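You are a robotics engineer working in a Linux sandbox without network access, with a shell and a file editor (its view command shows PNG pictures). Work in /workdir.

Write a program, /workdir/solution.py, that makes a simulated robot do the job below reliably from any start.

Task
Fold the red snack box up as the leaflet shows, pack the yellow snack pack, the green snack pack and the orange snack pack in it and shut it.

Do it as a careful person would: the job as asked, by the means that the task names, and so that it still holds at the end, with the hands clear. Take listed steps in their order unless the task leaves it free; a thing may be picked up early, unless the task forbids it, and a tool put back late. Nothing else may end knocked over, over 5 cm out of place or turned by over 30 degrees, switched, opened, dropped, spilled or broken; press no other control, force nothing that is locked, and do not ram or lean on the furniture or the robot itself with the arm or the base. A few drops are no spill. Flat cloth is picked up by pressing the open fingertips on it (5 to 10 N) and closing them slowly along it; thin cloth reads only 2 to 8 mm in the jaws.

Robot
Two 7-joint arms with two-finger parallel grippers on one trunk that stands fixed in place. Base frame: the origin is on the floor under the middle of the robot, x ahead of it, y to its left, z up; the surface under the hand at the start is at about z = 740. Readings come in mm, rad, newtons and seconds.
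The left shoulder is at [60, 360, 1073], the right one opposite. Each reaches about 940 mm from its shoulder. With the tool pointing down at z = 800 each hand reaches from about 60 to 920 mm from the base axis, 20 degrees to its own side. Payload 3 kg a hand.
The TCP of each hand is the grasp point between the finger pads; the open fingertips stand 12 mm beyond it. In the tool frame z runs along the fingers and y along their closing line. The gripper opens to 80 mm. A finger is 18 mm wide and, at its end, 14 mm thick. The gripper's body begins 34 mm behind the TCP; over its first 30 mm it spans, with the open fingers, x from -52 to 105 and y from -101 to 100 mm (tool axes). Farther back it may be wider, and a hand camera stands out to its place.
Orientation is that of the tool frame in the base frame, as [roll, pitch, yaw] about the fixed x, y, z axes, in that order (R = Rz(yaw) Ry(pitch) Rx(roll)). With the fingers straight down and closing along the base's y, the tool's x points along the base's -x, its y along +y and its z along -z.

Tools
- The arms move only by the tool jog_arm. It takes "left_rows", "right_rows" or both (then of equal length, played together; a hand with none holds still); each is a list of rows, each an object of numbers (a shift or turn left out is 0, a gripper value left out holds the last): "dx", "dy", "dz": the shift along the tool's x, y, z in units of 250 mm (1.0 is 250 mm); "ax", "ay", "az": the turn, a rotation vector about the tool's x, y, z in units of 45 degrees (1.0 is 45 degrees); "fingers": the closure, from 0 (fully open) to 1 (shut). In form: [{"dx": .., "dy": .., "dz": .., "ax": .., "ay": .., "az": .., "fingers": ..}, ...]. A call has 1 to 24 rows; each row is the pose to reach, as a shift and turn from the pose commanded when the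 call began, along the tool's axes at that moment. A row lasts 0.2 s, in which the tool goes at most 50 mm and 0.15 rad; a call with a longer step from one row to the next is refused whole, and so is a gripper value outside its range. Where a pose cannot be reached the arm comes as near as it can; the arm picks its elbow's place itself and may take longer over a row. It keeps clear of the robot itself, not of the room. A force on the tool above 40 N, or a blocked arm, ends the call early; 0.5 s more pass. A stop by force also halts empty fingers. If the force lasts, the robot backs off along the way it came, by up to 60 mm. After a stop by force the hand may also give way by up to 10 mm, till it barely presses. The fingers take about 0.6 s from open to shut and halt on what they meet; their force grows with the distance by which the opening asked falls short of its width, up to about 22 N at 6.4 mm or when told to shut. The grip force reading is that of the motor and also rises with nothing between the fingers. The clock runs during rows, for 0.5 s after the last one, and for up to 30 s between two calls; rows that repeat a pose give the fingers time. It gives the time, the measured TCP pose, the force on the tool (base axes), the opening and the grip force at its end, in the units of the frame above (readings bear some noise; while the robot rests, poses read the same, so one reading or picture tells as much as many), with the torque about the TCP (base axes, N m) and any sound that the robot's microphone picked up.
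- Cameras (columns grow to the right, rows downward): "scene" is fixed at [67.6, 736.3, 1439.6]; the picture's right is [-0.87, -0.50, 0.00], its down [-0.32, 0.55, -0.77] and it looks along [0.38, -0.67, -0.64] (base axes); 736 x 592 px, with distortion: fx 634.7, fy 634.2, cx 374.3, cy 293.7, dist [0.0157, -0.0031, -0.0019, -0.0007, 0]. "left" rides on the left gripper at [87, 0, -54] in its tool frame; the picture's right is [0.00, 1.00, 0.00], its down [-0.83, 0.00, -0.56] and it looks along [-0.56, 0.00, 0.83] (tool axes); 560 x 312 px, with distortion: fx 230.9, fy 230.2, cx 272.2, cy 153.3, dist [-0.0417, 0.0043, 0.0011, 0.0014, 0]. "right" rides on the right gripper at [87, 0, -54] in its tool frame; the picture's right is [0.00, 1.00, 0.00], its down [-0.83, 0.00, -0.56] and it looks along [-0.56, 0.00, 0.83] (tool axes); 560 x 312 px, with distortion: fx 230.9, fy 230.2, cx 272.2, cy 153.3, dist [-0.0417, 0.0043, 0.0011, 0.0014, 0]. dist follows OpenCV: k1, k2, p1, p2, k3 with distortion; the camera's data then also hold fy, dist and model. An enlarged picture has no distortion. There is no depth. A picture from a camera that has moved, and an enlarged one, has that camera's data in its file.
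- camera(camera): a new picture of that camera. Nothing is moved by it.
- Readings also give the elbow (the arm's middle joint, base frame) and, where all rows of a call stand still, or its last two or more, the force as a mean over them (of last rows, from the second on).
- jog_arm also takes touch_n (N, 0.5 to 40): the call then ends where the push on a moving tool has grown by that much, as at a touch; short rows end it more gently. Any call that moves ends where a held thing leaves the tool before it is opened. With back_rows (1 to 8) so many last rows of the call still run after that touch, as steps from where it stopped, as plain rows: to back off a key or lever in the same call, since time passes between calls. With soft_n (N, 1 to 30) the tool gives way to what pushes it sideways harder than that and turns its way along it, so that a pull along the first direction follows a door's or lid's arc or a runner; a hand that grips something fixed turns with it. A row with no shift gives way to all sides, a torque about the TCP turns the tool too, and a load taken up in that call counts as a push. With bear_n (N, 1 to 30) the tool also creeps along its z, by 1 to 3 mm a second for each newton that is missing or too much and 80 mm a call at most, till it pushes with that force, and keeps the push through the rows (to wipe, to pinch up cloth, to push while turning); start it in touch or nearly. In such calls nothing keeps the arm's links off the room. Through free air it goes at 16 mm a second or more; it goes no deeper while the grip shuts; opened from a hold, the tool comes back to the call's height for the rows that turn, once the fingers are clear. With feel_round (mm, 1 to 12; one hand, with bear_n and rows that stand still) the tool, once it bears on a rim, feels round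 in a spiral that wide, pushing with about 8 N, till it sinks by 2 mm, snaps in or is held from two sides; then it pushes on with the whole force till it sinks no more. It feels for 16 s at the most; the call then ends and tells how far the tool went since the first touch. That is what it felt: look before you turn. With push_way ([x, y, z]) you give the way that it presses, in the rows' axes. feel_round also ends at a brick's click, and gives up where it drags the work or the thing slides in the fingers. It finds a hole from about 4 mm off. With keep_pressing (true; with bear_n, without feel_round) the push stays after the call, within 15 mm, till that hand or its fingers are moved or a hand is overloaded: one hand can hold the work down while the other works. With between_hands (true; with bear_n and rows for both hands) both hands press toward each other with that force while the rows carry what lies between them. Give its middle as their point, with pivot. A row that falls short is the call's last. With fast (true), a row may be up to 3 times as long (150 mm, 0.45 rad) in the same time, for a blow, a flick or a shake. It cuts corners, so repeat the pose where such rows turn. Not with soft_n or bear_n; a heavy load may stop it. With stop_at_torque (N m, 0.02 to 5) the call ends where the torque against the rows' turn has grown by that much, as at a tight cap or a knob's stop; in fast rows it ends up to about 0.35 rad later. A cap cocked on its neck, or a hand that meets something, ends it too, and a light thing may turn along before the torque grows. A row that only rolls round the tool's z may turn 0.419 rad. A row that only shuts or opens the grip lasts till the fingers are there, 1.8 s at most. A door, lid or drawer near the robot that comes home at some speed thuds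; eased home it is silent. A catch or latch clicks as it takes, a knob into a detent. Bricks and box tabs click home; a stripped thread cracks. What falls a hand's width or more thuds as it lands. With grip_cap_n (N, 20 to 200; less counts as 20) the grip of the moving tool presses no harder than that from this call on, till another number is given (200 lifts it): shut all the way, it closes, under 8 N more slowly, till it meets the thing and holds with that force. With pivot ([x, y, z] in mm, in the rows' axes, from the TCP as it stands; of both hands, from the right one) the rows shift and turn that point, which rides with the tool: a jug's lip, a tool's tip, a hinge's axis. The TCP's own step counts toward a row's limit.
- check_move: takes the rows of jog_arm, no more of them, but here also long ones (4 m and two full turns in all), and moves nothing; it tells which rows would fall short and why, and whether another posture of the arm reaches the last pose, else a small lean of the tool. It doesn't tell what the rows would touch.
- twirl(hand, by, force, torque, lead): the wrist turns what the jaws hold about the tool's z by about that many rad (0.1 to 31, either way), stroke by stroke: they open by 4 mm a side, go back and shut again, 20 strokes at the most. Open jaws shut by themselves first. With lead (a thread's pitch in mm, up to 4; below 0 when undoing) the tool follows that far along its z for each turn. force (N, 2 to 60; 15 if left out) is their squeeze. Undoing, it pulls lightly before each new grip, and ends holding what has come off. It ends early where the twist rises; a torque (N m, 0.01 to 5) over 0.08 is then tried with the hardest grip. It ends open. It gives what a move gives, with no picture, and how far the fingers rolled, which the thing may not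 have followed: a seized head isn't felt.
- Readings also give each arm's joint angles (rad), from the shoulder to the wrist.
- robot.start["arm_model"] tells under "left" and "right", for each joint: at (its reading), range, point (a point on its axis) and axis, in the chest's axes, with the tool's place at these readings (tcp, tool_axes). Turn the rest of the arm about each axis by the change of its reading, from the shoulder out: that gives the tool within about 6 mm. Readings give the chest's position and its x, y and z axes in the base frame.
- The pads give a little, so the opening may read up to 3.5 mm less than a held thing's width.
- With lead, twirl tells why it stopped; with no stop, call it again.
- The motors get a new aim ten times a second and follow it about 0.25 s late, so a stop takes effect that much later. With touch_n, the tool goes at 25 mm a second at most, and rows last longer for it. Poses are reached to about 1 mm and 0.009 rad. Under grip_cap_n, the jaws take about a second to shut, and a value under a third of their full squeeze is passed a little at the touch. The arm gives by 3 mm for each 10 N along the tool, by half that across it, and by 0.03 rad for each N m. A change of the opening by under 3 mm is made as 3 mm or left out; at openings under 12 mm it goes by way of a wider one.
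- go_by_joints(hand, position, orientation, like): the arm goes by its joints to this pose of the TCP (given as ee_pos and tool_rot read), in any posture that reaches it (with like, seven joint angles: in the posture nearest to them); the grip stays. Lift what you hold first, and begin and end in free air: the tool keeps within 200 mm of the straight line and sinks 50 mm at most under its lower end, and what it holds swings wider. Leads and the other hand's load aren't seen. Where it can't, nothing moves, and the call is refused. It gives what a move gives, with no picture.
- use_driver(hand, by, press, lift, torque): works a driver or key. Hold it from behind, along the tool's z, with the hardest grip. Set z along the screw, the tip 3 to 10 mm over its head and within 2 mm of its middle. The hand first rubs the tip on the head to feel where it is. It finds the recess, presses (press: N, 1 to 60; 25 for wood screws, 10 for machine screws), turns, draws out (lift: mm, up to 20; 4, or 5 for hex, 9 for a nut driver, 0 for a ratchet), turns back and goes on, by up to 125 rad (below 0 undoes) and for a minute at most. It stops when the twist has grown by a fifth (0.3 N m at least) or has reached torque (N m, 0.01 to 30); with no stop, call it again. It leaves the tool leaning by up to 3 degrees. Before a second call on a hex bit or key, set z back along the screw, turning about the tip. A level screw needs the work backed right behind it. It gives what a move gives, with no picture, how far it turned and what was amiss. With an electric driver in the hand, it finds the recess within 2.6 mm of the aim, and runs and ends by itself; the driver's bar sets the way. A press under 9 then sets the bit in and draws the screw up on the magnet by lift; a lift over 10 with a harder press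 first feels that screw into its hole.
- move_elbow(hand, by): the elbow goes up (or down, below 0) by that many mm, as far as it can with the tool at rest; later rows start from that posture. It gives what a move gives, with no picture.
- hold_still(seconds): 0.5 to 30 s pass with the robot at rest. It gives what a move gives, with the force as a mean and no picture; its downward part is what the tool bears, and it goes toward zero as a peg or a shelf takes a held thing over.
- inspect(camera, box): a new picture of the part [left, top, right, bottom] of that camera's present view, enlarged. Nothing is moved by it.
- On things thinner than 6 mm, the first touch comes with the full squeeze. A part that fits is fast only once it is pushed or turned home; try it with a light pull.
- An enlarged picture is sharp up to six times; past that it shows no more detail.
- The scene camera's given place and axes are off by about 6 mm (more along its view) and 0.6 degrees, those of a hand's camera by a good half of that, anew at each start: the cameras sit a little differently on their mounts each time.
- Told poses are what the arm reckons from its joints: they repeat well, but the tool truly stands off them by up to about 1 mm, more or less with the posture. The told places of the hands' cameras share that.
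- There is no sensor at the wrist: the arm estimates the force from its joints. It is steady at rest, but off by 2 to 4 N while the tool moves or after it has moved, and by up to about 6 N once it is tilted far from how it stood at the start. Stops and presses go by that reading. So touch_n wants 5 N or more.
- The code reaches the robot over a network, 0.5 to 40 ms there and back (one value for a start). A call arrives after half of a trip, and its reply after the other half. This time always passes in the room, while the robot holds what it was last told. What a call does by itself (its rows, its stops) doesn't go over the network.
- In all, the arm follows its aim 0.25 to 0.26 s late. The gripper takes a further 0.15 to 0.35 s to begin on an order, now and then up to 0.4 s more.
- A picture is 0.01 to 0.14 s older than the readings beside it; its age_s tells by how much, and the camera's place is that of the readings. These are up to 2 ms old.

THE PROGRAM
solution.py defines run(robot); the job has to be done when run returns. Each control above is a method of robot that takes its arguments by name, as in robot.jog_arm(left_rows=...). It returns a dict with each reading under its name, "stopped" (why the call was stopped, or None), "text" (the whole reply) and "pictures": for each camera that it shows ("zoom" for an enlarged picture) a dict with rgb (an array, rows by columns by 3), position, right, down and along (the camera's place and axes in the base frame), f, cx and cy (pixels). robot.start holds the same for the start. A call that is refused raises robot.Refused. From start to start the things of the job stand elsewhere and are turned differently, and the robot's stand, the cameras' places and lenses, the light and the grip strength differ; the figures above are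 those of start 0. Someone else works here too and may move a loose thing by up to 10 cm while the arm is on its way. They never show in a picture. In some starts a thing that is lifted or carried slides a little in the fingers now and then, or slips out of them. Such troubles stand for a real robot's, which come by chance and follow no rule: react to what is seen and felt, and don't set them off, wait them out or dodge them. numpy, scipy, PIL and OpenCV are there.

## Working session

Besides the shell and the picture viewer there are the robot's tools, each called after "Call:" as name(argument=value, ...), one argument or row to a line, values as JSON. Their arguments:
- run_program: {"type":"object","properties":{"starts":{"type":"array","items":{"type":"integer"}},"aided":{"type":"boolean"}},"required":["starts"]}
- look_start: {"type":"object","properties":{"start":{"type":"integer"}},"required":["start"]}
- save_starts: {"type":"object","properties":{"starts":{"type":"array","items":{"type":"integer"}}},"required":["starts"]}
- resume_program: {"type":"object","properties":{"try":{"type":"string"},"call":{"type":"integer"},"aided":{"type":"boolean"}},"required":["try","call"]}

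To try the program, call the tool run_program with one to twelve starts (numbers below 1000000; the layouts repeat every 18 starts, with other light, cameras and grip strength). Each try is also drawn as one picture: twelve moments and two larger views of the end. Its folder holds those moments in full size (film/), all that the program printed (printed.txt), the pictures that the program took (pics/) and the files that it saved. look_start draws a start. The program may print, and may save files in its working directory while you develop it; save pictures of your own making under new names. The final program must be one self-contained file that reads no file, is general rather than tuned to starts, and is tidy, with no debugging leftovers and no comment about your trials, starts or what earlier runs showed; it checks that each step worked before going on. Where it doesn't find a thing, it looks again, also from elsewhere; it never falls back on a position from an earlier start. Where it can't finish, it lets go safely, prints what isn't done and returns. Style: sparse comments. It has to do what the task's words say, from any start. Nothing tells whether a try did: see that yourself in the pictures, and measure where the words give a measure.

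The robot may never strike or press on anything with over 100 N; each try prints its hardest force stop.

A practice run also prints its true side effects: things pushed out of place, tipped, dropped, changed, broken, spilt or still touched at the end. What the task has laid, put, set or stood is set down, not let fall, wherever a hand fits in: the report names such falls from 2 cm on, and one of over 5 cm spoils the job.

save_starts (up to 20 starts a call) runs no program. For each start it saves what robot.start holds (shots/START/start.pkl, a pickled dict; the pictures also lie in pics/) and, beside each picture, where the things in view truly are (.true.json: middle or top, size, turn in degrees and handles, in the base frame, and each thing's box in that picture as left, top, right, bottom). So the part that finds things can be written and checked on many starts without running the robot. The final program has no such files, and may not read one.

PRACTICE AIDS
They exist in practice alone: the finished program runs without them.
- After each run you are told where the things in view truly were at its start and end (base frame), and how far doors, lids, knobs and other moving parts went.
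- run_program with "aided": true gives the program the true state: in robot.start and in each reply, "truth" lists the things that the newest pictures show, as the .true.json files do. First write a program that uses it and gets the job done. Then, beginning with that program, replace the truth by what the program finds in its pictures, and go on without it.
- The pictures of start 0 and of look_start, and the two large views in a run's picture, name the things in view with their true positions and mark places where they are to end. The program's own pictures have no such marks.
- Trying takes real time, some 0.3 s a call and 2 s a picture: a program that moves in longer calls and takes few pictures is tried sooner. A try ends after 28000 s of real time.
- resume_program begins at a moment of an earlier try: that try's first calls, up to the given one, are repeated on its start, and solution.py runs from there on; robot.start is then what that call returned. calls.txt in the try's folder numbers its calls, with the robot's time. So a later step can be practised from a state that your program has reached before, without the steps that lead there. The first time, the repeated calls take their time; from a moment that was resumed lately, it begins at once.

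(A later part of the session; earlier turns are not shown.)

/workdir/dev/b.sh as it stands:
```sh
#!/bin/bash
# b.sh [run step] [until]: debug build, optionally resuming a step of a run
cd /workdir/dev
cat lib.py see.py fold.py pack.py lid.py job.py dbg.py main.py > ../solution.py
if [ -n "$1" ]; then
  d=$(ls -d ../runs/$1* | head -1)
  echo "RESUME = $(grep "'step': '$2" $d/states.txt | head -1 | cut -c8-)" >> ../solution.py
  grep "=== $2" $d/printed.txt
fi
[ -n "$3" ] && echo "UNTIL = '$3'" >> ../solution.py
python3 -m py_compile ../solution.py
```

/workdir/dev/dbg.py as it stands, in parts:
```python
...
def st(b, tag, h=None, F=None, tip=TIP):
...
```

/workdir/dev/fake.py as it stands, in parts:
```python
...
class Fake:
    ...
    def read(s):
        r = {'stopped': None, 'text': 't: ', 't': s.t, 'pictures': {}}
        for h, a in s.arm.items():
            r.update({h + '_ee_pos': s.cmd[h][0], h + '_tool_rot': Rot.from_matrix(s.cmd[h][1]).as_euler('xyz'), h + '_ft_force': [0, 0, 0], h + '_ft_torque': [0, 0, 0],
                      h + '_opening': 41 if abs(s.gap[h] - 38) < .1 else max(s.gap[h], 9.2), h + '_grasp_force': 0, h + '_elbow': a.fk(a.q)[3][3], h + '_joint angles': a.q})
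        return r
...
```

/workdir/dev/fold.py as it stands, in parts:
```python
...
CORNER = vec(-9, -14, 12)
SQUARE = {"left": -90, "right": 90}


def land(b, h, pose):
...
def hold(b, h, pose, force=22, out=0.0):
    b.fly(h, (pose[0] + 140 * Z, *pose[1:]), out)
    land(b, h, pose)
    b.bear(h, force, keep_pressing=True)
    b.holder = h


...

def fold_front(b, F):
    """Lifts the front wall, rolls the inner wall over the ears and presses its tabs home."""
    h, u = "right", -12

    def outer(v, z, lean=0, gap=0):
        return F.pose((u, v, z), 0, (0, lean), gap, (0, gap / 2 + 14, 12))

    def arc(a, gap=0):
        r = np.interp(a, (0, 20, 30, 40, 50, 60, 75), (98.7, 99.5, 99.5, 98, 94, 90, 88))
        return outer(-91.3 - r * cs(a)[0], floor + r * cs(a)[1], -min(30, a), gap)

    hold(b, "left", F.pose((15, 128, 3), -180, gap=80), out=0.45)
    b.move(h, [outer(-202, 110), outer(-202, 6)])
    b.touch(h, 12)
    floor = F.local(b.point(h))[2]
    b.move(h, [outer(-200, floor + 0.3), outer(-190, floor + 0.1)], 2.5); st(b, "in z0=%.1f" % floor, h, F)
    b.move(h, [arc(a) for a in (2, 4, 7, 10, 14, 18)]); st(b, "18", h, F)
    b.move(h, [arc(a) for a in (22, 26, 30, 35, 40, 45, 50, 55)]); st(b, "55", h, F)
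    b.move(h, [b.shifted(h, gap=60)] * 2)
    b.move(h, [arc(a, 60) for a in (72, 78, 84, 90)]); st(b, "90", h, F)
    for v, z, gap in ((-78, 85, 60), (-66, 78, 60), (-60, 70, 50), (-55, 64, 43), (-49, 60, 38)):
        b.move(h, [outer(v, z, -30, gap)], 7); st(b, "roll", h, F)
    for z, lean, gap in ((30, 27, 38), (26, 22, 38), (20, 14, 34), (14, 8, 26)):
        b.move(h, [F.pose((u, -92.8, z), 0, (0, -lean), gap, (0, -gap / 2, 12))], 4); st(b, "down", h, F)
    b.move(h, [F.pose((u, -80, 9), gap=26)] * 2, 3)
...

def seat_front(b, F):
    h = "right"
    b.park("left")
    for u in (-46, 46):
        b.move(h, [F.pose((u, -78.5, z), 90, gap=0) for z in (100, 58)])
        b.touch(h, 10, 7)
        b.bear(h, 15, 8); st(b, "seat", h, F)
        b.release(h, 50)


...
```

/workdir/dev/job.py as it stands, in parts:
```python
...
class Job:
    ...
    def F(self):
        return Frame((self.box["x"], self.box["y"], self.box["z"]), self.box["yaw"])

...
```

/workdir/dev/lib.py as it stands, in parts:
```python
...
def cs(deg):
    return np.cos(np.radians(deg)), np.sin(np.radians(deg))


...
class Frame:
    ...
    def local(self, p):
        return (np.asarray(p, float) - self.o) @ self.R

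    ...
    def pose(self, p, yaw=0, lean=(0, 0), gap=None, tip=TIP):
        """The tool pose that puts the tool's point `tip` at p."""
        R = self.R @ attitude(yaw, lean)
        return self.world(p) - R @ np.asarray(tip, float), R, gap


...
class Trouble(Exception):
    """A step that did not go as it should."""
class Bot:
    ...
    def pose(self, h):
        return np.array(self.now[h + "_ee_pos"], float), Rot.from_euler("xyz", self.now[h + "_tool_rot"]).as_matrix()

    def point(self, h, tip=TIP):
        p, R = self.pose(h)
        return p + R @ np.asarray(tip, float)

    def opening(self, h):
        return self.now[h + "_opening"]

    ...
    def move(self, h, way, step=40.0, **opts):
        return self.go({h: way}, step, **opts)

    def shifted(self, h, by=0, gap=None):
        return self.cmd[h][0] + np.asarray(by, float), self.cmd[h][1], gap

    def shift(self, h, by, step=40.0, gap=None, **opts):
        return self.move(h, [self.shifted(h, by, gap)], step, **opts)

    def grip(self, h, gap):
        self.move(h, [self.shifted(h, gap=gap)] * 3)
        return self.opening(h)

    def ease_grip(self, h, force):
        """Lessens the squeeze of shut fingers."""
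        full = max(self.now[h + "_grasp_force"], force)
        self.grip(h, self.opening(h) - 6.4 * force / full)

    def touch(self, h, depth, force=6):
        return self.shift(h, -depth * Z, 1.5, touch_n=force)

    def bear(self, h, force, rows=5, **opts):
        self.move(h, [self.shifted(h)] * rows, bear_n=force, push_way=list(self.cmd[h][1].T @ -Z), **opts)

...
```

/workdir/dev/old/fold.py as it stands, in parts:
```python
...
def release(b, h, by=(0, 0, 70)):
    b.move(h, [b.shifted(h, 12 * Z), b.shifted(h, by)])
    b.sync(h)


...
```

Call:
resume_program(
  try="055_start5",
  call=173,
  aided=true,
)

```text
start 5: the program ran to its end; ended at 416 s after 24 calls; force stops 0; side effects: order is still touched; order front is still touched; order inner is still touched; order lid is still touched; picture: runs/058_start5/film.png
truly, at the start (base frame, mm): red snack box middle [636.0, 153.0, 753.0], turned -1.0 degrees; yellow snack pack middle [758.0, -195.0, 762.0], turned 14.0 degrees; red snack box inside top [636.0, 155.0, 755.0], turned -1.0 degrees; green snack pack middle [720.0, -82.0, 762.0], turned 11.0 degrees; orange snack pack middle [479.0, -183.0, 762.0], turned -68.0 degrees; red snack box left side middle [525.0, 154.0, 753.0], turned to 0.0 degrees (shut 90.0, open 0.0); red snack box left back ear middle [526.0, 270.0, 753.0], turned to 0.0 degrees (shut 90.0, open 0.0); red snack box left front ear middle [524.0, 37.0, 753.0], turned to -0.0 degrees (shut 90.0, open 0.0); order box board middle [636.0, 160.0, 746.0], turned -91.0 degrees; red snack box back wall middle [637.0, 270.0, 753.0], turned to -0.0 degrees (shut 90.0, open 0.0); red snack box front wall middle [635.0, 37.0, 753.0], turned to -0.0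 degrees (shut 90.0, open 0.0); red snack box inner wall middle [635.0, -18.0, 753.0], turned to 0.0 degrees (shut 90.0, open 0.0); red snack box wall top middle [635.0, 9.0, 753.0], turned to -0.0 degrees (shut 90.0, open 0.0); red snack box left lid wing middle [537.0, 385.0, 753.0], turned to 0.0 degrees (shut 90.0, open 0.0); red snack box right side middle [747.0, 152.0, 753.0], turned to 0.0 degrees (shut 90.0, open 0.0); red snack box lid middle [638.0, 381.0, 753.0], turned to 0.0 degrees (shut 90.0, open 0.0)
truly, at the end (base frame, mm): red snack box middle [562.0, 159.0, 753.0], turned -1.0 degrees; yellow snack pack middle [758.0, -195.0, 762.0], turned 14.0 degrees; red snack box inside top [562.0, 160.0, 755.0], turned -1.0 degrees; green snack pack middle [720.0, -82.0, 762.0], turned 11.0 degrees; red snack box front wall middle [560.0, 67.0, 778.0], turned to 90.3 degrees (shut 90.0, open 0.0); red snack box inner wall middle [560.0, 74.0, 779.0], turned to 100.0 degrees (shut 90.0, open 0.0); red snack box back wall middle [565.0, 275.0, 753.0], turned to -0.0 degrees (shut 90.0, open 0.0); red snack box wall top middle [560.0, 71.0, 803.0], turned to 80.4 degrees (shut 90.0, open 0.0); red snack box left front ear middle [503.0, 72.0, 778.0], turned to 89.8 degrees (shut 90.0, open 0.0); red snack box right back ear middle [623.0, 246.0, 778.0], turned to 89.0 degrees (shut 90.0, open 0.0); red snack box left back ear middle [506.0, 249.0, 778.0], turned to 89.3 degrees (shut 90.0, open 0.0); red snack box lid middle [568.0, 386.0, 753.0], turned to 0.0 degrees (shut 90.0, open 0.0); red snack box left side middle [476.0, 161.0, 778.0], turned to 90.4 degrees (shut 90.0, open 0.0); order box board middle [637.0, 160.0, 746.0], turned -91.0 degrees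; red snack box right side middle [649.0, 157.0, 778.0], turned to 90.1 degrees (shut 90.0, open 0.0); red snack box right lid wing middle [669.0, 387.0, 754.0], turned to 0.2 degrees (shut 90.0, open 0.0)
truly, parts that move: red snack box left side turns from 90 (shut) to 0 (open) degrees: 0 at the start, 0 to 90.5 on the way, 90.4 at the end; red snack box left back ear turns from 90 (shut) to 0 (open) degrees: 0 at the start, 0 to 89.3 on the way, 89.3 at the end; red snack box left front ear turns from 90 (shut) to 0 (open) degrees: -0 at the start, -0 to 90.1 on the way, 89.8 at the end; red snack box back wall turns from 90 (shut) to 0 (open) degrees: -0 at the start, -0 to -0 on the way, -0 at the end; red snack box front wall turns from 90 (shut) to 0 (open) degrees: -0 at the start, -0 to 90.5 on the way, 90.3 at the end; red snack box inner wall turns from 90 (shut) to 0 (open) degrees: 0 at the start, 0 to 109.6 on the way, 100 at the end; red snack box wall top turns from 90 (shut) to 0 (open) degrees: -0 at the start, -0 to 98.3 on the way, 80.4 at the end; red snack box left lid wing turns from 90 (shut) to 0 (open) degrees: 0 at the start, 0 to 0 on the way, 0 at the end
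down t=379 [-11.4 -76.5  41. ] F[ 0.6 -1.6  5.5] gap 38.9/1N box 562,159,753 y-1 t0 nS=90 fS=90 nFE=90 nBE=89 fBE=89 FW=90 WT=86 IW=8
down t=381 [-11.6 -78.1  33.3] F[-0.2 -5.8  2.8] gap 32.4/8N box 562,160,753 y-1 t0 WT=98 IW=18
down t=382 [-11.4 -77.8  28.3] F[-2.2 -5.3 11.4] gap 32.7/4N box 562,160,753 y-1 t0 IW=29
down t=383 [-10.7 -77.9  19.9] F[ 1.6 -5.5 11.9] gap 31.6/4N box 562,160,753 y-1 t0 IW=43
   HANDS 5 mm apart, row 2, t=384.9
   HANDS 5 mm apart, row 0, t=385.6
down t=386 [-11.1 -78.    8.6] F[ 1.6 -3.3  8. ] gap 31.1/3N box 562,160,753 y-1 t0 IW=54
   HANDS 2 mm apart, row 0, t=386.4
down t=386 [-11.3 -79.1   7.8] F[ 2.6 -4.3  3.5] gap 31.6/4N box 562,160,753 y-1 t0 IW=56
   HANDS 2 mm apart, row 0, t=389.4
pinch t=389 [-11.3 -86.7   9.1] F[ -2.  -12.9   3.7] gap 11.6/17N box 562,160,753 y-1 t0 WT=70 IW=108
pinch t=392 [-12.7 -88.4   9.4] F[ 2.4  7.4 -2. ] gap 11.1/21N box 562,159,753 y-2 t0 IW=110
   HEARD heard: click, click
pinch t=395 [-12.5 -88.7   9.6] F[ 2.5  3.5 -1.6] gap 11.1/21N box 562,159,754 y-1 t0 WT=80 IW=101
pinch t=398 [-11.1 -88.6  10.1] F[1.7 3.6 1.1] gap 10.8/21N box 562,159,753 y-1 t0 
pinch t=400 [-11.2 -88.8  10.4] F[ 3.  -0.8  0.9] gap 10.8/22N box 562,159,753 y-1 t0 
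pinch t=403 [-11.2 -88.8  10.4] F[1.2 1.  1.1] gap 10.8/21N box 562,159,753 y-1 t0 
pinch t=406 [-11.2 -88.8  10.4] F[ 2.9 -0.9  0.7] gap 10.8/21N box 562,159,753 y-1 t0 
pinch t=408 [-11.2 -88.7  10.4] F[ 2.8  2.4 -0.7] gap 11.1/21N box 562,159,753 y-1 t0 
straight t=410 [-11.3 -89.9   9.8] F[ 2.6 -3.3  2.5] gap 9.5/21N box 562,159,753 y-1 t0 
eased t=411 [-11.3 -90.1   9.8] F[ 2.2 -3.7  2.5] gap 9.5/21N box 562,159,753 y-1 t0 
palm t=414 [-11.2 -89.8   9.8] F[-2.7 -7.6 17.4] gap 9.5/22N box 562,159,753 y-1 t0 
palm t=416 [-10.6 -89.6   7.7] F[-4.6 -9.6 27.5] gap 9.5/21N box 562,159,753 y-1 t0
```

```bash
cd /workdir/dev && cp fold.py old/fold_ctx8.py && python3 - <<'EOF'
s=open('fold.py').read()
a=s.index('def fold_front(b, F):'); e=s.index('def seat_front(b, F):')
new='''def roll_front(b, F):
    """Lifts the front wall and rolls the inner wall over the ears."""
    h = "right"

    def outer(v, z, lean=0, gap=0, u=FRONT_U):
        return F.pose((u, v, z), 0, (0, lean), gap, (0, gap / 2 + 14, 12))

    def arc(a, gap=0):
        # Sliding sideways lets the finger work its way in from the card's edge.
        r = np.interp(a, (0, 20, 30, 40, 50, 60, 75), (98.7, 99.5, 99.5, 94, 87, 84, 82))
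        return outer(-91.3 - r * cs(a)[0], floor + r * cs(a)[1], -min(30, a), gap, np.interp(a, (30, 50), (18, FRONT_U)))

    b.move(h, [outer(-202, 110, u=18), outer(-202, 6, u=18)])
    b.touch(h, 12)
    floor = F.local(b.point(h))[2]
    b.move(h, [outer(-200, floor + 0.3, u=18), outer(-190, floor + 0.1, u=18)], 2.5); st(b, "in z0=%.1f" % floor, h, F)
    b.move(h, [arc(a) for a in (2, 4, 7, 10, 14, 18, 22, 26, 30)]); st(b, "30", h, F)
    b.move(h, [arc(a) for a in range(32, 56, 3)]); st(b, "55", h, F)
    b.move(h, [b.shifted(h, gap=60)] * 2)
    b.move(h, [arc(a, 60) for a in (72, 78, 84, 90)]); st(b, "90", h, F)
    for v, z, gap in ((-79, 80, 60), (-68, 75, 60), (-61, 68, 50), (-56, 63, 43), (-50, 59, 38)):
        b.move(h, [outer(v, z, -30, gap)], 7); st(b, "roll", h, F)


def tuck_front(b, F):
    """Brings the inner wall down, pinches it upright and presses its tabs home with the palm."""
    h = "right"
    for z, lean, gap in ((30, 27, 38), (26, 22, 38), (20, 14, 34), (13, 8, 31), (6, 0, 31), (9, 0, 31)):
        b.move(h, [F.pose((FRONT_U, -92.8, z), 0, (0, -lean), gap, (0, -gap / 2, 12))], 4); st(b, "down", h, F)
    for _ in range(6):
        # Rocking takes the tabs' weight off the base.
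        v = -94 + max(b.opening(h) - 6, 9) / 2
        b.move(h, [F.pose((FRONT_U, v, 10), 0, (0, -lean), 0) for lean in (0, 0, 0, 2, 4, 6, 8, 10, 10, 6, 3, 0, 0)]); st(b, "pinch", h, F)
        if b.opening(h) < 10.2:
            break
    if not 6 < b.opening(h) < 10.2:
        raise Trouble("the inner wall isn't upright between the fingers")
    if "click" not in b.now["text"]:
        b.move(h, [F.pose((FRONT_U, -89.5, 9.5))])
        b.ease_grip(h, 15); st(b, "eased %.0f" % b.now["right_grasp_force"])
        for force in (19, 29):
            b.bear(h, force, 10); st(b, "palm", h, F)
            if "click" in b.now["text"]:
                break
        b.shift(h, force / 3 * Z)
    b.grip(h, 60)
    b.release(h, 80)


def fold_front(b, F):
    hold(b, "left", F.pose((15, 131, 3), -180, gap=80), out=0.45)
    roll_front(b, F)
    tuck_front(b, F)
    b.release("left", 100); st(b, "released")


'''
s=s[:a]+new+s[e:]
s=s.replace('SQUARE = {"left": -90, "right": 90}\n','SQUARE = {"left": -90, "right": 90}\nFRONT_U = -12\n')
open('fold.py','w').write(s)
EOF
./b.sh 055_start0 'lock the front' 'lock the front wall'
```

```text
=== lock the front wall call 146 t=320
```

Call:
resume_program(
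  try="055_start0",
  call=146,
  aided=true,
)

```text
start 0: the program ran to its end; ended at 535 s after 122 calls; force stops 1, the hardest at 40 N; side effects: none; picture: runs/059_start0/film.png
truly, at the start (base frame, mm): red snack box middle [435.0, 100.0, 753.0], turned -5.0 degrees; yellow snack pack middle [572.0, -180.0, 762.0], turned -95.0 degrees; red snack box inside top [435.0, 102.0, 755.0], turned -5.0 degrees; green snack pack middle [419.0, -254.0, 762.0], turned -88.0 degrees; orange snack pack middle [360.0, -230.0, 762.0], turned -89.0 degrees; order box leaflet middle [758.0, 45.0, 873.0], turned -79.0 degrees; red snack box right back ear middle [556.0, 205.0, 753.0], turned to 0.0 degrees (shut 90.0, open 0.0); red snack box right side middle [545.0, 90.0, 753.0], turned to 0.0 degrees (shut 90.0, open 0.0); red snack box right lid wing middle [557.0, 320.0, 753.0], turned to 0.0 degrees (shut 90.0, open 0.0); red snack box inner wall middle [418.0, -70.0, 753.0], turned to 0.0 degrees (shut 90.0, open 0.0); red snack box back wall middle [446.0, 216.0, 753.0], turned to -0.0 degrees (shut 90.0, open 0.0); red snack box wall top middle [421.0, -43.0, 753.0], turned to -0.0 degrees (shut 90.0, open 0.0); order box board middle [445.0, 70.0, 746.0], turned -90.0 degrees; red snack box lid middle [456.0, 327.0, 753.0], turned to 0.0 degrees (shut 90.0, open 0.0); red snack box right front ear middle [534.0, -27.0, 753.0], turned to -0.0 degrees (shut 90.0, open 0.0); red snack box front wall middle [424.0, -15.0, 753.0], turned to -0.0 degrees (shut 90.0, open 0.0)
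truly, at the end (base frame, mm): red snack box middle [380.0, 103.0, 753.0], turned -4.0 degrees; yellow snack pack middle [572.0, -180.0, 762.0], turned -95.0 degrees; red snack box inside top [380.0, 105.0, 755.0], turned -4.0 degrees; green snack pack middle [419.0, -254.0, 762.0], turned -88.0 degrees; orange snack pack middle [360.0, -230.0, 762.0], turned -89.0 degrees; red snack box lid flap middle [403.0, 436.0, 754.0], turned to 0.1 degrees (shut 90.0, open 0.0); red snack box lid middle [396.0, 330.0, 753.0], turned to 0.0 degrees (shut 90.0, open 0.0); red snack box right lid wing middle [497.0, 326.0, 754.0], turned to 0.2 degrees (shut 90.0, open 0.0); red snack box left lid wing middle [295.0, 340.0, 754.0], turned to 0.0 degrees (shut 90.0, open 0.0); red snack box back wall middle [388.0, 219.0, 753.0], turned to -0.0 degrees (shut 90.0, open 0.0); red snack box right back ear middle [445.0, 187.0, 778.0], turned to 88.8 degrees (shut 90.0, open 0.0); red snack box left back ear middle [327.0, 196.0, 778.0], turned to 88.9 degrees (shut 90.0, open 0.0); red snack box wall top middle [374.0, 15.0, 802.0], turned to 94.1 degrees (shut 90.0, open 0.0); red snack box right front ear middle [431.0, 11.0, 778.0], turned to 89.6 degrees (shut 90.0, open 0.0); red snack box front wall middle [373.0, 11.0, 778.0], turned to 89.5 degrees (shut 90.0, open 0.0); red snack box inner wall middle [374.0, 18.0, 778.0], turned to 85.0 degrees (shut 90.0, open 0.0)
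truly, parts that move: red snack box right back ear turns from 90 (shut) to 0 (open) degrees: 0 at the start, -59.6 to 153.3 on the way, 88.8 at the end; red snack box right side turns from 90 (shut) to 0 (open) degrees: 0 at the start, 0 to 155 on the way, 90.5 at the end; red snack box right lid wing turns from 90 (shut) to 0 (open) degrees: 0 at the start, 0 to 0.2 on the way, 0.2 at the end; red snack box inner wall turns from 90 (shut) to 0 (open) degrees: 0 at the start, -1.5 to 99.8 on the way, 85 at the end; red snack box back wall turns from 90 (shut) to 0 (open) degrees: -0 at the start, -0.4 to 0.7 on the way, -0 at the end; red snack box wall top turns from 90 (shut) to 0 (open) degrees: -0 at the start, -0.1 to 97.3 on the way, 94.1 at the end; red snack box lid turns from 90 (shut) to 0 (open) degrees: 0 at the start, 0 to 0.5 on the way, 0 at the end; red snack box right front ear turns from 90 (shut) to 0 (open) degrees: -0 at the start, -52.1 to 154.2 on the way, 89.6 at the end
80,107,753 y-4 t0 
lock the front wall: the inner wall isn't upright between the fingers
FAIL call 57 t=420 box 380,107,753 y-4 t0 
SEE#1 l share 0.85 at 380.4 107.0 -3.7 err 0.4 -0.0 0.3 FW=1(1)
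in z0=0.4 t=457 [  17.9 -208.5    0.3] F[  0.1 -10.2  -0.2] gap 0.0/16N box 380,107,753 y-4 t0 
30 t=459 [  17.8 -190.9   42.3] F[-0.3 -2.2 -0.9] gap 0.0/17N box 380,107,754 y-4 t0 FW=17 WT=14 IW=10
55 t=462 [ -11.4 -155.8   61.9] F[ 2.2 -2.1  0.3] gap 0.0/16N box 380,107,754 y-4 t0 FW=45 WT=12 IW=8
90 t=464 [ -12.2 -129.9   60. ] F[ 1.8  0.5 -1.8] gap 59.2/0N box 380,107,754 y-4 t0 FW=87 WT=9 IW=5
roll t=465 [ -12.2 -118.1   58.2] F[ 0.1 -2.3  1.9] gap 58.9/0N box 380,107,754 y-4 t0 FW=91 WT=16 IW=10
roll t=466 [ -12.2 -107.4   53.5] F[ 1.1 -3.5  1.6] gap 58.6/0N box 380,107,755 y-4 t1 nFE=91 fFE=91 WT=35 IW=12
roll t=468 [-12.  -96.7  48.9] F[ 0.3 -4.5  2.1] gap 49.0/0N box 380,107,753 y-4 t0 nFE=98 fFE=98 WT=53 IW=9
roll t=469 [-11.8 -87.4  46.1] F[ 1.1 -1.5  3.1] gap 42.9/0N box 380,107,753 y-4 t0 nFE=95 fFE=95 WT=69
roll t=470 [-11.9 -79.   43.7] F[-0.6  0.1  2. ] gap 37.8/0N box 380,107,753 y-4 t0 nFE=93 fFE=93 WT=80
down t=471 [-12.1 -76.8  40.2] F[ 0.3 -2.5  5. ] gap 38.4/1N box 380,107,753 y-4 t0 WT=88
down t=472 [-12.  -76.1  35. ] F[ 0.7 -3.6  5.9] gap 38.7/2N box 380,107,753 y-4 t0 WT=96
down t=475 [-11.7 -77.5  25.8] F[-1.8 -1.2  6.6] gap 35.2/2N box 380,107,753 y-4 t0 nFE=90 fFE=90 FW=89 IW=33
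down t=477 [-11.3 -78.6  16. ] F[ 0.4 -1.7  2.6] gap 32.0/3N box 380,107,753 y-4 t0 IW=49
down t=478 [-11.9 -78.5   6.2] F[ 2.5 -1.   1.9] gap 32.3/3N box 380,107,753 y-4 t0 IW=55
down t=479 [-11.8 -78.1   7.4] F[ 3.9  0.  -1.8] gap 32.6/3N box 380,107,754 y-4 t1 
pinch t=482 [-11.7 -84.9   8.9] F[-0.4 -9.3 -1.4] gap 16.3/22N box 380,107,754 y-4 t0 FW=90 WT=72 IW=98
   HEARD heard: click, click
pinch t=485 [-11.5 -89.9   8.8] F[ 2.9 -0.8 -1.1] gap 9.3/22N box 380,106,754 y-4 t0 WT=81 IW=100
released t=489 box 380,106,753 y-4 t0 
SEE#2 l share 0.98 at 380.2 106.7 -4.0 err 0.2 0.7 0.0 FW=88(90)
seat t=514 [-46.4 -77.   49.7] F[-3.  -0.9 13.4] gap 0.0/17N box 380,106,753 y-4 t0 WT=94 IW=85
   ! t=521.1 right off by [  0.5   1.  -40.5] F [-0.2  1.5 -1.8]
seat t=521 [ 46.4 -77.4   7.5] F[-0.2  1.5 -1.8] gap 0.0/17N box 380,103,753 y-4 t0 
   ! t=522.0 right off by [  0.3   0.6 -40.3] F [-1.7  3.3 -1.2]
SEE#3 l share 0.98 at 380.2 103.0 -4.0 err 0.2 -0.0 -0.0 FW=88(90)
end t=535 box 380,103,753 y-4 t0 fFE=90 nBE=89 fBE=89 FW=90 WT=94 IW=85 BW=-0 LID=0 nW=0 fW=0 FL=0
```

```bash
cd /workdir && head -42 runs/059_start0/printed.txt | cut -c1-170; sed -n '/t=5[89][0-9] /,/t=61/p' runs/055_start0/printed.txt | head -24 | cut -c1-200; grep -n "seat t" runs/05[25]_start*/printed.txt | cut -c1-160
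```

```text
=== lock the front wall call 0 t=320
in z0=0.4 t=337 [  18.7 -208.7    0.7] F[ -2.7 -13.    5.1] gap 0.0/14N box 380,100,753 y-4 t0 fS=91 nFE=90 fFE=89 nBE=89 fBE=89
30 t=339 [  18.1 -191.5   42.8] F[ 0.  -5.1  0.3] gap 0.0/14N box 380,101,753 y-4 t0 FW=16 WT=14 IW=13
55 t=341 [ -12.  -154.9   61.6] F[-0.7  1.6 -0.2] gap 0.0/14N box 379,101,753 y-4 t0 FW=0 WT=1 IW=-2
90 t=344 [ -11.7 -129.1   59.8] F[ 1.3  1.3 -0.4] gap 59.8/0N box 379,101,753 y-4 t0 
roll t=345 [ -11.3 -116.6   57.6] F[ 0.6  1.5 -0.3] gap 59.8/0N box 379,101,753 y-4 t0 
roll t=346 [ -11.8 -105.8   52.4] F[0.4 1.6 0.5] gap 59.8/0N box 380,101,753 y-4 t0 
roll t=348 [-11.6 -94.4  48.5] F[0.1 1.4 0.6] gap 49.9/0N box 380,101,753 y-4 t0 nS=91
roll t=349 [-11.8 -86.5  44.6] F[-0.6  1.8  0.6] gap 42.9/0N box 380,101,753 y-4 t0 
roll t=350 [-12.  -78.2  42. ] F[-1.   0.6  0. ] gap 37.8/0N box 380,101,753 y-4 t0 
down t=351 [-11.3 -75.7  38.7] F[-1.1  1.3 -0.1] gap 37.8/0N box 380,101,753 y-4 t0 
down t=352 [-11.8 -74.7  33.1] F[ 0.5  1.8 -0.5] gap 37.8/0N box 380,101,753 y-4 t0 
down t=354 [-11.5 -75.7  24.2] F[-2.1  1.2 -1.1] gap 33.9/0N box 380,101,753 y-4 t0 
down t=355 [-11.6 -76.   14.5] F[-1.7  0.5 -0.8] gap 31.0/0N box 380,101,753 y-4 t0 
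down t=357 [-11.2 -76.3   5.9] F[-0.9  0.4 -0.7] gap 31.0/0N box 380,100,753 y-4 t0 
down t=357 [-11.2 -76.4   8.4] F[-0.5  1.  -1.6] gap 31.0/0N box 380,100,753 y-4 t0 
pinch t=360 [-11.5 -80.3   9.5] F[-1.2  1.2 -1.4] gap 0.0/17N box 380,100,753 y-4 t0 
lock the front wall: the inner wall isn't upright between the fingers
FAIL call 23 t=360 box 380,100,753 y-4 t0 
SEE#0 l share 0.86 at 380.1 100.5 -3.8 err 0.1 0.5 0.2 FW=0(0)
   ! t=395.0 stopped in row 6 (right hand): the force on the tool passed its limit at 40 N  L[1.9 0.6 0.7] R[-0.9  2.8 -1.2]
in z0=0.7 t=397 [  17.8 -204.     0.5] F[-0.5  0.5 -0.7] gap 0.0/0N box 380,106,753 y-4 t0 
30 t=399 [  17.9 -189.    42.9] F[ 0.   1.8 -0.2] gap 0.0/0N box 380,107,753 y-4 t0 
55 t=401 [ -11.5 -154.9   61.9] F[-1.   2.5 -0.2] gap 0.0/0N box 380,107,753 y-4 t0 
90 t=404 [ -11.8 -129.6   60.4] F[-0.4  1.2  0. ] gap 59.8/0N box 380,107,753 y-4 t0 
roll t=405 [ -12.3 -117.1   57.8] F[-1.2  1.6 -1.1] gap 59.8/0N box 380,107,753 y-4 t0 
roll t=406 [ -12.2 -106.2   52.7] F[-0.8  1.9 -0.7] gap 59.8/0N box 380,107,753 y-4 t0 
roll t=408 [-12.1 -94.9  48.1] F[-0.6  2.1 -0.6] gap 49.6/0N box 380,107,753 y-4 t0 
roll t=409 [-11.6 -87.   44.5] F[-1.   1.8 -0.7] gap 42.6/0N box 380,107,753 y-4 t0 
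roll t=410 [-11.9 -78.4  42.2] F[-0.7  2.  -0.4] gap 37.8/0N box 380,107,753 y-4 t0 
down t=411 [-12.  -75.6  38.5] F[-1.1  1.3 -0.3] gap 37.8/0N box 380,107,753 y-4 t0 
down t=412 [-11.9 -74.9  32.1] F[ 0.4  1.4 -1.4] gap 37.8/0N box 380,107,753 y-4 t0 
down t=414 [-11.8 -75.6  23.6] F[-0.5  1.   0.5] gap 33.6/0N box 380,107,753 y-4 t0 
down t=415 [-12.2 -77.4  14.6] F[-0.4  1.4 -0.9] gap 30.7/0N box 380,107,753 y-4 t0 
down t=416 [-11.5 -77.5   5.9] F[-1.1 -0.3 -1.6] gap 30.7/0N box 380,107,753 y-4 t0 
down t=417 [-11.9 -76.9   8.3] F[ 0.   0.7 -2.4] gap 30.7/0N box 380,107,753 y-4 t0 
pinch t=420 [-12.1 -81.4   9.9] F[-0.6  0.9  0.2] gap 0.0/17N box 380,107,753 y-4 t0 
lock the front wall: the inner wall isn't upright between the fingers
FAIL call 57 t=420 box 380,107,753 y-4 t0 
SEE#1 l share 0.85 at 380.4 107.0 -3.7 err 0.4 -0.0 0.3 FW=1(1)
in z0=0.4 t=457 [  17.9 -208.5    0.3] F[  0.1 -10.2  -0.2] gap 0.0/16N box 380,107,753 y-4 t0 
30 t=459 [  17.8 -190.9   42.3] F[-0.3 -2.2 -0.9] gap 0.0/17N box 380,107,754 y-4 t0 FW=17 WT=14 IW=10
pushed t=584 [ 0.7 40.   9.9] F[ 0.2  0.1 -0.8] box 379,87,753 y-4 t0 
SEE#31 r share 0.99 at 378.5 86.9 -3.8 err -0.5 -0.1 0.2 
PACKS#31 o [   4. -316.] err [2. 1.] -1 | y [ 39. -14.] err [44. 24.] 87 | g [1. 4.] err [-1.  0.] -0
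PACKS#32 y [ 39. -14.] err [44. 24.] 87 | g [1. 4.] err [-1.  0.] -0 | o [   1. -316.] err [-1.  2.] -1
offset 0 72
   ! t=599.2 stopped in row 12 (right hand): the force on the tool passed its limit at 40 N  L[ 1.9  0.1 -0.5] R[-2.1  0.1  2.2]
down t=599 [-0.2  0.8  0.4] F[-2.1  0.1  2.2] box 379,87,753 y-4 t0  bw~-0
grip 41.0 11N t=602 [0.  0.1 4. ] F[-0.8  1.2 -1. ] box 379,87,753 y-4 t0  bw~-0
over 41.0 t=607 [ 0.7 60.7 17.1] F[-1.6  0.5  0.4] box 379,87,753 y-4 t0 
set t=610 [ 1.4 60.2  6.7] F[-1.8  0.3  1.6] box 379,87,753 y-4 t0 
runs/052_start4/printed.txt:95:seat t=385 [-46.3 -76.7  52.2] F[-5.2 -2.9 13.6] box 436,63,753 y-3 t0 WT=88 IW=91
runs/052_start4/printed.txt:96:seat t=391 [ 45.2 -77.3  52.1] F[-3.9 -1.9 15. ] box 436,64,753 y-3 t0 
runs/055_start0/printed.txt:100:seat t=460 [-47.5 -76.4  50. ] F[-1.1  0.7 14.9] box 380,94,753 y-4 t0 WT=91 IW=88
runs/055_start0/printed.txt:101:seat t=467 [ 45.9 -77.8  49.7] F[-5.6  0.1 15. ] box 380,94,754 y-4 t0 WT=94 IW=85
runs/055_start17/printed.txt:79:seat t=413 [-43.7 -76.8  51.5] F[-3.  -2.1 15.8] box 479,272,753 y-2 t0 WT=90 IW=89
runs/055_start17/printed.txt:80:seat t=420 [ 46.3 -76.3  49.4] F[-2.4 -3.3 15. ] box 479,272,754 y-2 t0 WT=94 IW=86 BW=2
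```

```bash
cd /workdir/dev && awk '$1>58 && $1<66' ../runs/055_start3/joints.txt | cut -c1-200; python3 - <<'EOF'
s=open('fold.py').read()
a=s.index('    def outer(v, z, lean=0, gap=0, u=FRONT_U):'); e=s.index('def tuck_front')
new='''    def outer(v, z, lean=0, gap=0):
        return F.pose((FRONT_U, v, z), 0, (0, lean), gap, (0, gap / 2 + 14, 12))

    def arc(a, gap=0):
        r = np.interp(a, (0, 20, 30, 40, 50, 55, 72), (98.7, 99.5, 99.5, 97, 91.5, 88, 85))
        return outer(-91.3 - r * cs(a)[0], floor + r * cs(a)[1], -min(30, a), gap)

    b.move(h, [outer(-202, 110), outer(-202, 6)])
    b.touch(h, 12)
    floor = F.local(b.point(h))[2]
    b.move(h, [outer(-200, floor + 0.3), outer(-190, floor + 0.1)], 2.5); st(b, "in z0=%.1f" % floor, h, F)
    b.move(h, [arc(a) for a in (2, 4, 7, 10, 14, 18)]); st(b, "18", h, F)
    b.move(h, [arc(a) for a in (22, 26, 30, 35, 40, 45, 50, 55)]); st(b, "55", h, F)
    b.move(h, [b.shifted(h, gap=60)] * 2)
    b.move(h, [arc(a, 60) for a in (74, 79, 84, 90)]); st(b, "90", h, F)
    for v, z, gap in ((-78, 83, 60), (-66, 77, 60), (-60, 70, 50), (-55, 64, 43), (-49, 60, 38)):
        b.move(h, [outer(v, z, -30, gap)], 7); st(b, "roll", h, F)


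'''
s=s[:a]+new+s[e:]
s=s.replace("F.pose((u, -78.5, z), 90, gap=0)","F.pose((u, -83, z), 90, gap=0)")
open('fold.py','w').write(s)
s=open('lib.py').read()
s=s.replace('''        return self.shift(h, -depth * Z, 1.5, touch_n=force)
''','''        met = self.shift(h, -depth * Z, 1.0, touch_n=force)
        if self.holder and "limit" in (self.now["stopped"] or ""):
            self.bear(self.holder, 20, keep_pressing=True)
        return met
''')
open('lib.py','w').write(s)
EOF
./b.sh 055_start0 'lock the front' 'lock the front wall'
```

```text
60.0 left 0.375 0.220 -0.003 2.892 0.023 0.033 0.339 198.900 305.900 1363.900 368.700 241.800 774.800 -0.607 0.228 -0.094
62.1 left 0.372 0.255 0.000 2.885 0.023 0.005 0.339 209.200 302.000 1358.000 368.500 241.900 766.900 -0.607 0.115 0.033
63.0 left 0.370 0.255 0.000 2.882 0.023 0.007 0.337 209.200 302.000 1358.000 369.400 242.300 766.900 -0.607 0.115 0.033
64.1 left 0.372 0.255 -0.002 2.883 0.023 0.007 0.337 209.200 302.000 1358.000 369.400 242.300 766.900 -0.607 0.114 -0.092
65.2 left 0.391 0.052 -0.026 2.925 0.003 0.168 0.353 152.100 323.900 1383.900 369.300 242.300 811.900 -0.607 0.114 -0.092
=== lock the front wall call 146 t=320
```

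Call:
resume_program(
  try="055_start0",
  call=146,
  aided=true,
)

```text
start 0: the program ran to its end; ended at 474 s after 86 calls; force stops 0; side effects: none; picture: runs/060_start0/film.png
truly, at the start (base frame, mm): red snack box middle [435.0, 100.0, 753.0], turned -5.0 degrees; yellow snack pack middle [572.0, -180.0, 762.0], turned -95.0 degrees; red snack box inside top [435.0, 102.0, 755.0], turned -5.0 degrees; green snack pack middle [419.0, -254.0, 762.0], turned -88.0 degrees; orange snack pack middle [360.0, -230.0, 762.0], turned -89.0 degrees; order box leaflet middle [758.0, 45.0, 873.0], turned -79.0 degrees; red snack box right back ear middle [556.0, 205.0, 753.0], turned to 0.0 degrees (shut 90.0, open 0.0); red snack box right side middle [545.0, 90.0, 753.0], turned to 0.0 degrees (shut 90.0, open 0.0); red snack box right lid wing middle [557.0, 320.0, 753.0], turned to 0.0 degrees (shut 90.0, open 0.0); red snack box inner wall middle [418.0, -70.0, 753.0], turned to 0.0 degrees (shut 90.0, open 0.0); red snack box back wall middle [446.0, 216.0, 753.0], turned to -0.0 degrees (shut 90.0, open 0.0); red snack box wall top middle [421.0, -43.0, 753.0], turned to -0.0 degrees (shut 90.0, open 0.0); order box board middle [445.0, 70.0, 746.0], turned -90.0 degrees; red snack box lid middle [456.0, 327.0, 753.0], turned to 0.0 degrees (shut 90.0, open 0.0); red snack box right front ear middle [534.0, -27.0, 753.0], turned to -0.0 degrees (shut 90.0, open 0.0); red snack box front wall middle [424.0, -15.0, 753.0], turned to -0.0 degrees (shut 90.0, open 0.0)
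truly, at the end (base frame, mm): red snack box middle [380.0, 101.0, 754.0], turned -4.0 degrees; yellow snack pack middle [572.0, -180.0, 762.0], turned -95.0 degrees; red snack box inside top [381.0, 103.0, 755.0], turned -4.0 degrees; green snack pack middle [419.0, -254.0, 762.0], turned -88.0 degrees; orange snack pack middle [360.0, -230.0, 762.0], turned -89.0 degrees; red snack box lid flap middle [403.0, 434.0, 754.0], turned to 0.1 degrees (shut 90.0, open 0.0); red snack box lid middle [396.0, 328.0, 753.0], turned to 0.0 degrees (shut 90.0, open 0.0); red snack box right lid wing middle [497.0, 324.0, 754.0], turned to 0.2 degrees (shut 90.0, open 0.0); red snack box left lid wing middle [295.0, 338.0, 754.0], turned to 0.0 degrees (shut 90.0, open 0.0); red snack box back wall middle [388.0, 217.0, 754.0], turned to -0.0 degrees (shut 90.0, open 0.0); red snack box right back ear middle [445.0, 185.0, 778.0], turned to 88.9 degrees (shut 90.0, open 0.0); red snack box left back ear middle [328.0, 193.0, 778.0], turned to 88.9 degrees (shut 90.0, open 0.0); red snack box wall top middle [374.0, 13.0, 803.0], turned to 88.5 degrees (shut 90.0, open 0.0); red snack box right front ear middle [431.0, 9.0, 778.0], turned to 89.6 degrees (shut 90.0, open 0.0); red snack box front wall middle [374.0, 9.0, 778.0], turned to 89.4 degrees (shut 90.0, open 0.0); red snack box inner wall middle [375.0, 16.0, 779.0], turned to 90.6 degrees (shut 90.0, open 0.0)
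truly, parts that move: red snack box right back ear turns from 90 (shut) to 0 (open) degrees: 0 at the start, 0 to 89 on the way, 88.9 at the end; red snack box right side turns from 90 (shut) to 0 (open) degrees: 0 at the start, 0 to 90.7 on the way, 90.6 at the end; red snack box right lid wing turns from 90 (shut) to 0 (open) degrees: 0 at the start, 0 to 0.2 on the way, 0.2 at the end; red snack box inner wall turns from 90 (shut) to 0 (open) degrees: 0 at the start, -0.8 to 100.1 on the way, 90.6 at the end; red snack box back wall turns from 90 (shut) to 0 (open) degrees: -0 at the start, -0 to 1.5 on the way, -0 at the end; red snack box wall top turns from 90 (shut) to 0 (open) degrees: -0 at the start, -0.1 to 98.6 on the way, 88.5 at the end; red snack box lid turns from 90 (shut) to 0 (open) degrees: 0 at the start, 0 to 0 on the way, 0 at the end; red snack box right front ear turns from 90 (shut) to 0 (open) degrees: -0 at the start, -0 to 90.1 on the way, 89.6 at the end
] F[-0.8  0.9 -0.5] gap 31.0/0N box 380,101,753 y-4 t0 
down t=357 [-12.4 -75.6   8.8] F[-1.   0.9 -0.4] gap 31.0/0N box 380,101,753 y-4 t0 
pinch t=360 [-12.3 -80.5  10. ] F[-0.5  1.1 -0.6] gap 0.0/17N box 380,100,753 y-4 t0 
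lock the front wall: the inner wall isn't upright between the fingers
FAIL call 23 t=360 box 380,100,753 y-4 t0 
SEE#0 l share 0.86 at 380.0 100.3 -3.7 err 0.0 0.3 0.3 FW=3(2)
in z0=0.4 t=399 [ -11.7 -208.     1.3] F[ -3.3 -12.7   5.4] gap 0.0/17N box 380,100,753 y-4 t0 FW=-0 WT=26 IW=2
18 t=400 [ -11.3 -199.4   27.2] F[-0.8  1.1 -0.8] gap 0.0/17N box 380,100,753 y-4 t0 FW=6
55 t=403 [ -11.7 -153.7   65.4] F[-0.8 -0.7  0.7] gap 0.0/17N box 380,100,755 y-4 t1 FW=20 WT=57 IW=11
90 t=406 [ -11.4 -129.4   63.8] F[ 1.8 -0.9  1.6] gap 59.5/0N box 380,100,753 y-4 t0 FW=58
roll t=407 [ -11.4 -115.9   61.5] F[ 2.  -0.4  1.4] gap 59.5/0N box 380,100,753 y-4 t0 FW=66 WT=60
roll t=408 [ -11.6 -104.6   55.6] F[0.5 1.4 2.4] gap 59.8/0N box 380,100,753 y-4 t0 FW=73 WT=64
roll t=408 [-11.3 -93.7  51.5] F[0.3 1.5 3.1] gap 49.9/0N box 380,100,753 y-4 t0 FW=76 WT=73
roll t=410 [-11.3 -85.5  47.2] F[1.4 1.1 2.5] gap 42.9/1N box 380,100,753 y-4 t0 FW=79 WT=82
roll t=410 [-11.  -77.5  44.8] F[-0.3 -0.2  5.1] gap 39.0/2N box 380,100,753 y-4 t0 FW=90 WT=78 IW=8
down t=411 [-11.4 -77.   40.1] F[-1.8 -2.6  5.5] gap 38.7/2N box 380,100,753 y-4 t0 WT=88
down t=412 [-11.3 -76.4  35.3] F[-0.7 -4.   6. ] gap 38.7/2N box 380,100,753 y-4 t0 WT=97
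down t=414 [-11.  -77.   27.6] F[-1.8 -2.5  8.9] gap 35.2/3N box 380,100,753 y-4 t0 WT=99 IW=27
down t=417 [-11.  -78.1  16.5] F[ 1.9 -5.6  2.3] gap 32.0/4N box 380,100,753 y-4 t0 IW=47
down t=419 [-11.4 -77.9   8.3] F[ 0.5 -2.4  2.3] gap 32.0/5N box 380,100,753 y-4 t0 IW=53
down t=419 [-11.4 -77.8   8.8] F[-0.4 -1.6 -2.2] gap 32.0/4N box 380,100,754 y-4 t0 
pinch t=423 [-12.3 -84.8   9.6] F[ -2.4 -12.4   1.1] gap 16.3/21N box 380,101,754 y-4 t0 WT=72 IW=98
   HEARD heard: click, click
pinch t=426 [-12.1 -89.3  10. ] F[-1.  -2.4 -2.2] gap 9.3/22N box 380,100,754 y-4 t1 WT=80 IW=100
released t=430 box 380,100,753 y-4 t0 
SEE#1 l share 0.98 at 380.5 100.4 -4.0 err 0.5 0.4 0.0 FW=88(90)
seat t=454 [-44.7 -80.7  52.3] F[-4.8  1.9 14.6] gap 0.0/16N box 380,101,753 y-4 t0 WT=88 IW=92
seat t=461 [ 46.1 -81.   52.1] F[-3.5  0.8 15.2] gap 0.0/17N box 380,101,753 y-4 t0 
SEE#2 l share 0.98 at 380.9 101.1 -4.0 err 0.9 0.1 -0.0 FW=88(89)
end t=474 box 380,101,754 y-4 t0 fFE=90 nBE=89 fBE=89 FW=89 WT=88 IW=91 BW=-0 LID=0 nW=0 fW=0 FL=0
```

```bash
cd /workdir && head -8 runs/060_start0/printed.txt | cut -c1-170; for r in 052_start4 052_start3 053_start17 055_start17 055_start5; do echo $r; sed -n '/=== lock the front/,$p' runs/$r/printed.txt | sed -n 2,5p | cut -c1-130; done
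```

```text
=== lock the front wall call 0 t=320
in z0=0.3 t=338 [ -11.5 -208.4    0.9] F[ -2.9 -12.1   5.7] gap 0.0/14N box 380,100,753 y-4 t0 fS=91 nFE=90 fFE=89 nBE=89 fBE=89
18 t=339 [ -12.5 -200.8   26.8] F[ 0.4 -7.4  2.6] gap 0.0/14N box 380,101,753 y-4 t0 FW=7 WT=11 IW=10
55 t=342 [ -12.  -154.1   65.4] F[-1.2 -2.1  0.9] gap 0.0/14N box 380,101,753 y-4 t0 FW=17 WT=53 IW=13
90 t=344 [ -11.8 -129.    63.2] F[1.1 0.5 0.5] gap 59.8/0N box 380,101,753 y-4 t0 FW=2 WT=22 IW=-1
roll t=346 [ -11.9 -115.5   60.7] F[ 0.2  0.9 -0.2] gap 59.8/0N box 380,101,753 y-4 t0 
roll t=346 [ -11.5 -103.8   54.7] F[0.3 0.7 0.1] gap 59.8/0N box 380,101,753 y-4 t0 
roll t=348 [-12.1 -93.6  49.5] F[0.5 0.8 0.4] gap 49.9/0N box 380,101,753 y-4 t0 nS=91
052_start4
in z0=0.3 t=330 [ -11.7 -207.3    0.7] F[-1.1 -8.9  0.8] box 434,63,753 y-3 t0 
   elbow t=332 right swing 20 at [ 258. -385. 1332.]
18 t=332 [ -11.7 -200.9   26.8] F[-1.5 -4.7  0.2] box 435,63,753 y-3 t0 FW=10 WT=8 IW=8
55 t=334 [ -11.6 -157.5   69. ] F[-1.3 -4.6  1.6] box 435,63,753 y-3 t0 FW=26 WT=40 IW=14
052_start3
   ! t=400.5 stopped in row 4 (left hand): the force on the tool passed its limit at 40 N (the readings are from after the stop); 
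   ! t=404.8 stopped in row 4 (right hand): the force on the tool passed its limit at 40 N (the readings are from after the stop);
in z0=0.5 t=406 [ -12.3 -204.9    0.5] F[-0.2 -3.7  1.2] box 375,231,753 y-1 t0 
   elbow t=408 right swing 17 at [ 258. -272. 1317.]
053_start17
in z0=0.0 t=395 [ -11.2 -208.2    0. ] F[ -0.1 -11.2   1.7] box 488,274,753 y0 t0 BW=-0 LID=0
18 t=396 [ -11.7 -201.7   25.5] F[ 0.2 -8.9  0.6] box 488,275,753 y0 t0 FW=8 WT=9 IW=8
55 t=398 [ -11.5 -156.9   68.8] F[ 1.5 -5.4  0.3] box 488,275,753 y0 t0 FW=26 WT=43 IW=14
90 t=401 [ -11.4 -130.2   66.2] F[ 0.3 -3.7  1.3] box 488,275,753 y0 t0 FW=53 WT=58 IW=12
055_start17
in z0=0.1 t=353 [ -11.5 -208.1    0. ] F[ -1.4 -11.6   3.7] box 479,272,753 y-2 t0 BW=-0 LID=0
18 t=355 [ -11.3 -201.6   26. ] F[ 0.1 -8.2  0.1] box 479,272,753 y-2 t0 FW=9 WT=9 IW=8
55 t=357 [ -11.1 -157.1   68.7] F[ 1.7 -5.1  0.1] box 479,273,753 y-2 t0 FW=26 WT=42 IW=14
90 t=360 [ -11.6 -129.9   66.2] F[ 0.5 -4.1 -0.2] box 479,273,753 y-2 t0 FW=49 WT=61 IW=12
055_start5
in z0=0.0 t=366 [ -11.7 -208.3   -0.1] F[-0.8 -9.6  4.8] box 562,159,753 y-1 t0 FW=0
18 t=368 [ -12.  -202.2   26.3] F[-0.5 -5.8  1. ] box 562,160,753 y-1 t0 FW=9 WT=9 IW=8
55 t=370 [ -11.6 -157.7   69. ] F[-1.1 -7.1  3.2] box 562,160,753 y-1 t0 FW=27 WT=40 IW=14
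90 t=373 [ -11.4 -130.2   66.4] F[ 0.4 -2.3  4.9] box 562,160,753 y-1 t0 FW=56 WT=54 IW=13
```

```bash
cd /workdir/dev && python3 - <<'EOF'
s=open('fold.py').read()
a=s.index('    def arc(a, gap=0):'); e=s.index('def tuck_front')
new='''    def arc(a, r, gap=0):
        return outer(-91.3 - r * cs(a)[0], floor + r * cs(a)[1], -min(30, a), gap)

    b.move(h, [outer(-202, 110), outer(-202, 6)])
    b.touch(h, 12)
    floor = F.local(b.point(h))[2]
    # As with the sides, friction lifts the edge till it stays high enough to get under.
    b.move(h, [outer(-200, floor + 0.3), outer(-190, floor + 0.1)], 2.5); st(b, "in z0=%.1f" % floor, h, F)
    b.move(h, [arc(a, np.interp(a, (0, 25, 35, 52), (98.7, 99.5, 98, 88))) for a in (2, 4, 7, 10, 14, 18, 22, 26, 30, 35, 40, 44, 48, 52, 52)]); st(b, "52", h, F)
    b.move(h, [outer(-205, 45, -20), outer(-205, 8)], 12); st(b, "out", h, F)
    b.move(h, [outer(-193, 11, -10), outer(-183, 21, -20), outer(-171, 34, -30)], 4); st(b, "under", h, F)
    b.move(h, [arc(a, 84) for a in range(30, 56, 5)]); st(b, "55", h, F)
    b.move(h, [b.shifted(h, gap=60)] * 2)
    b.move(h, [arc(a, 83, 60) for a in (76, 80, 85, 90)]); st(b, "90", h, F)
    for v, z, gap in ((-80, 80, 60), (-69, 74, 60), (-62, 67, 50), (-56, 62, 43), (-50, 58, 38)):
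        b.move(h, [outer(v, z, -30, gap)], 7); st(b, "roll", h, F)


'''
s=s[:a]+new+s[e:]
open('fold.py','w').write(s)
EOF
./b.sh 055_start0 'lock the front' 'lock the front wall'
```

```text
=== lock the front wall call 146 t=320
```

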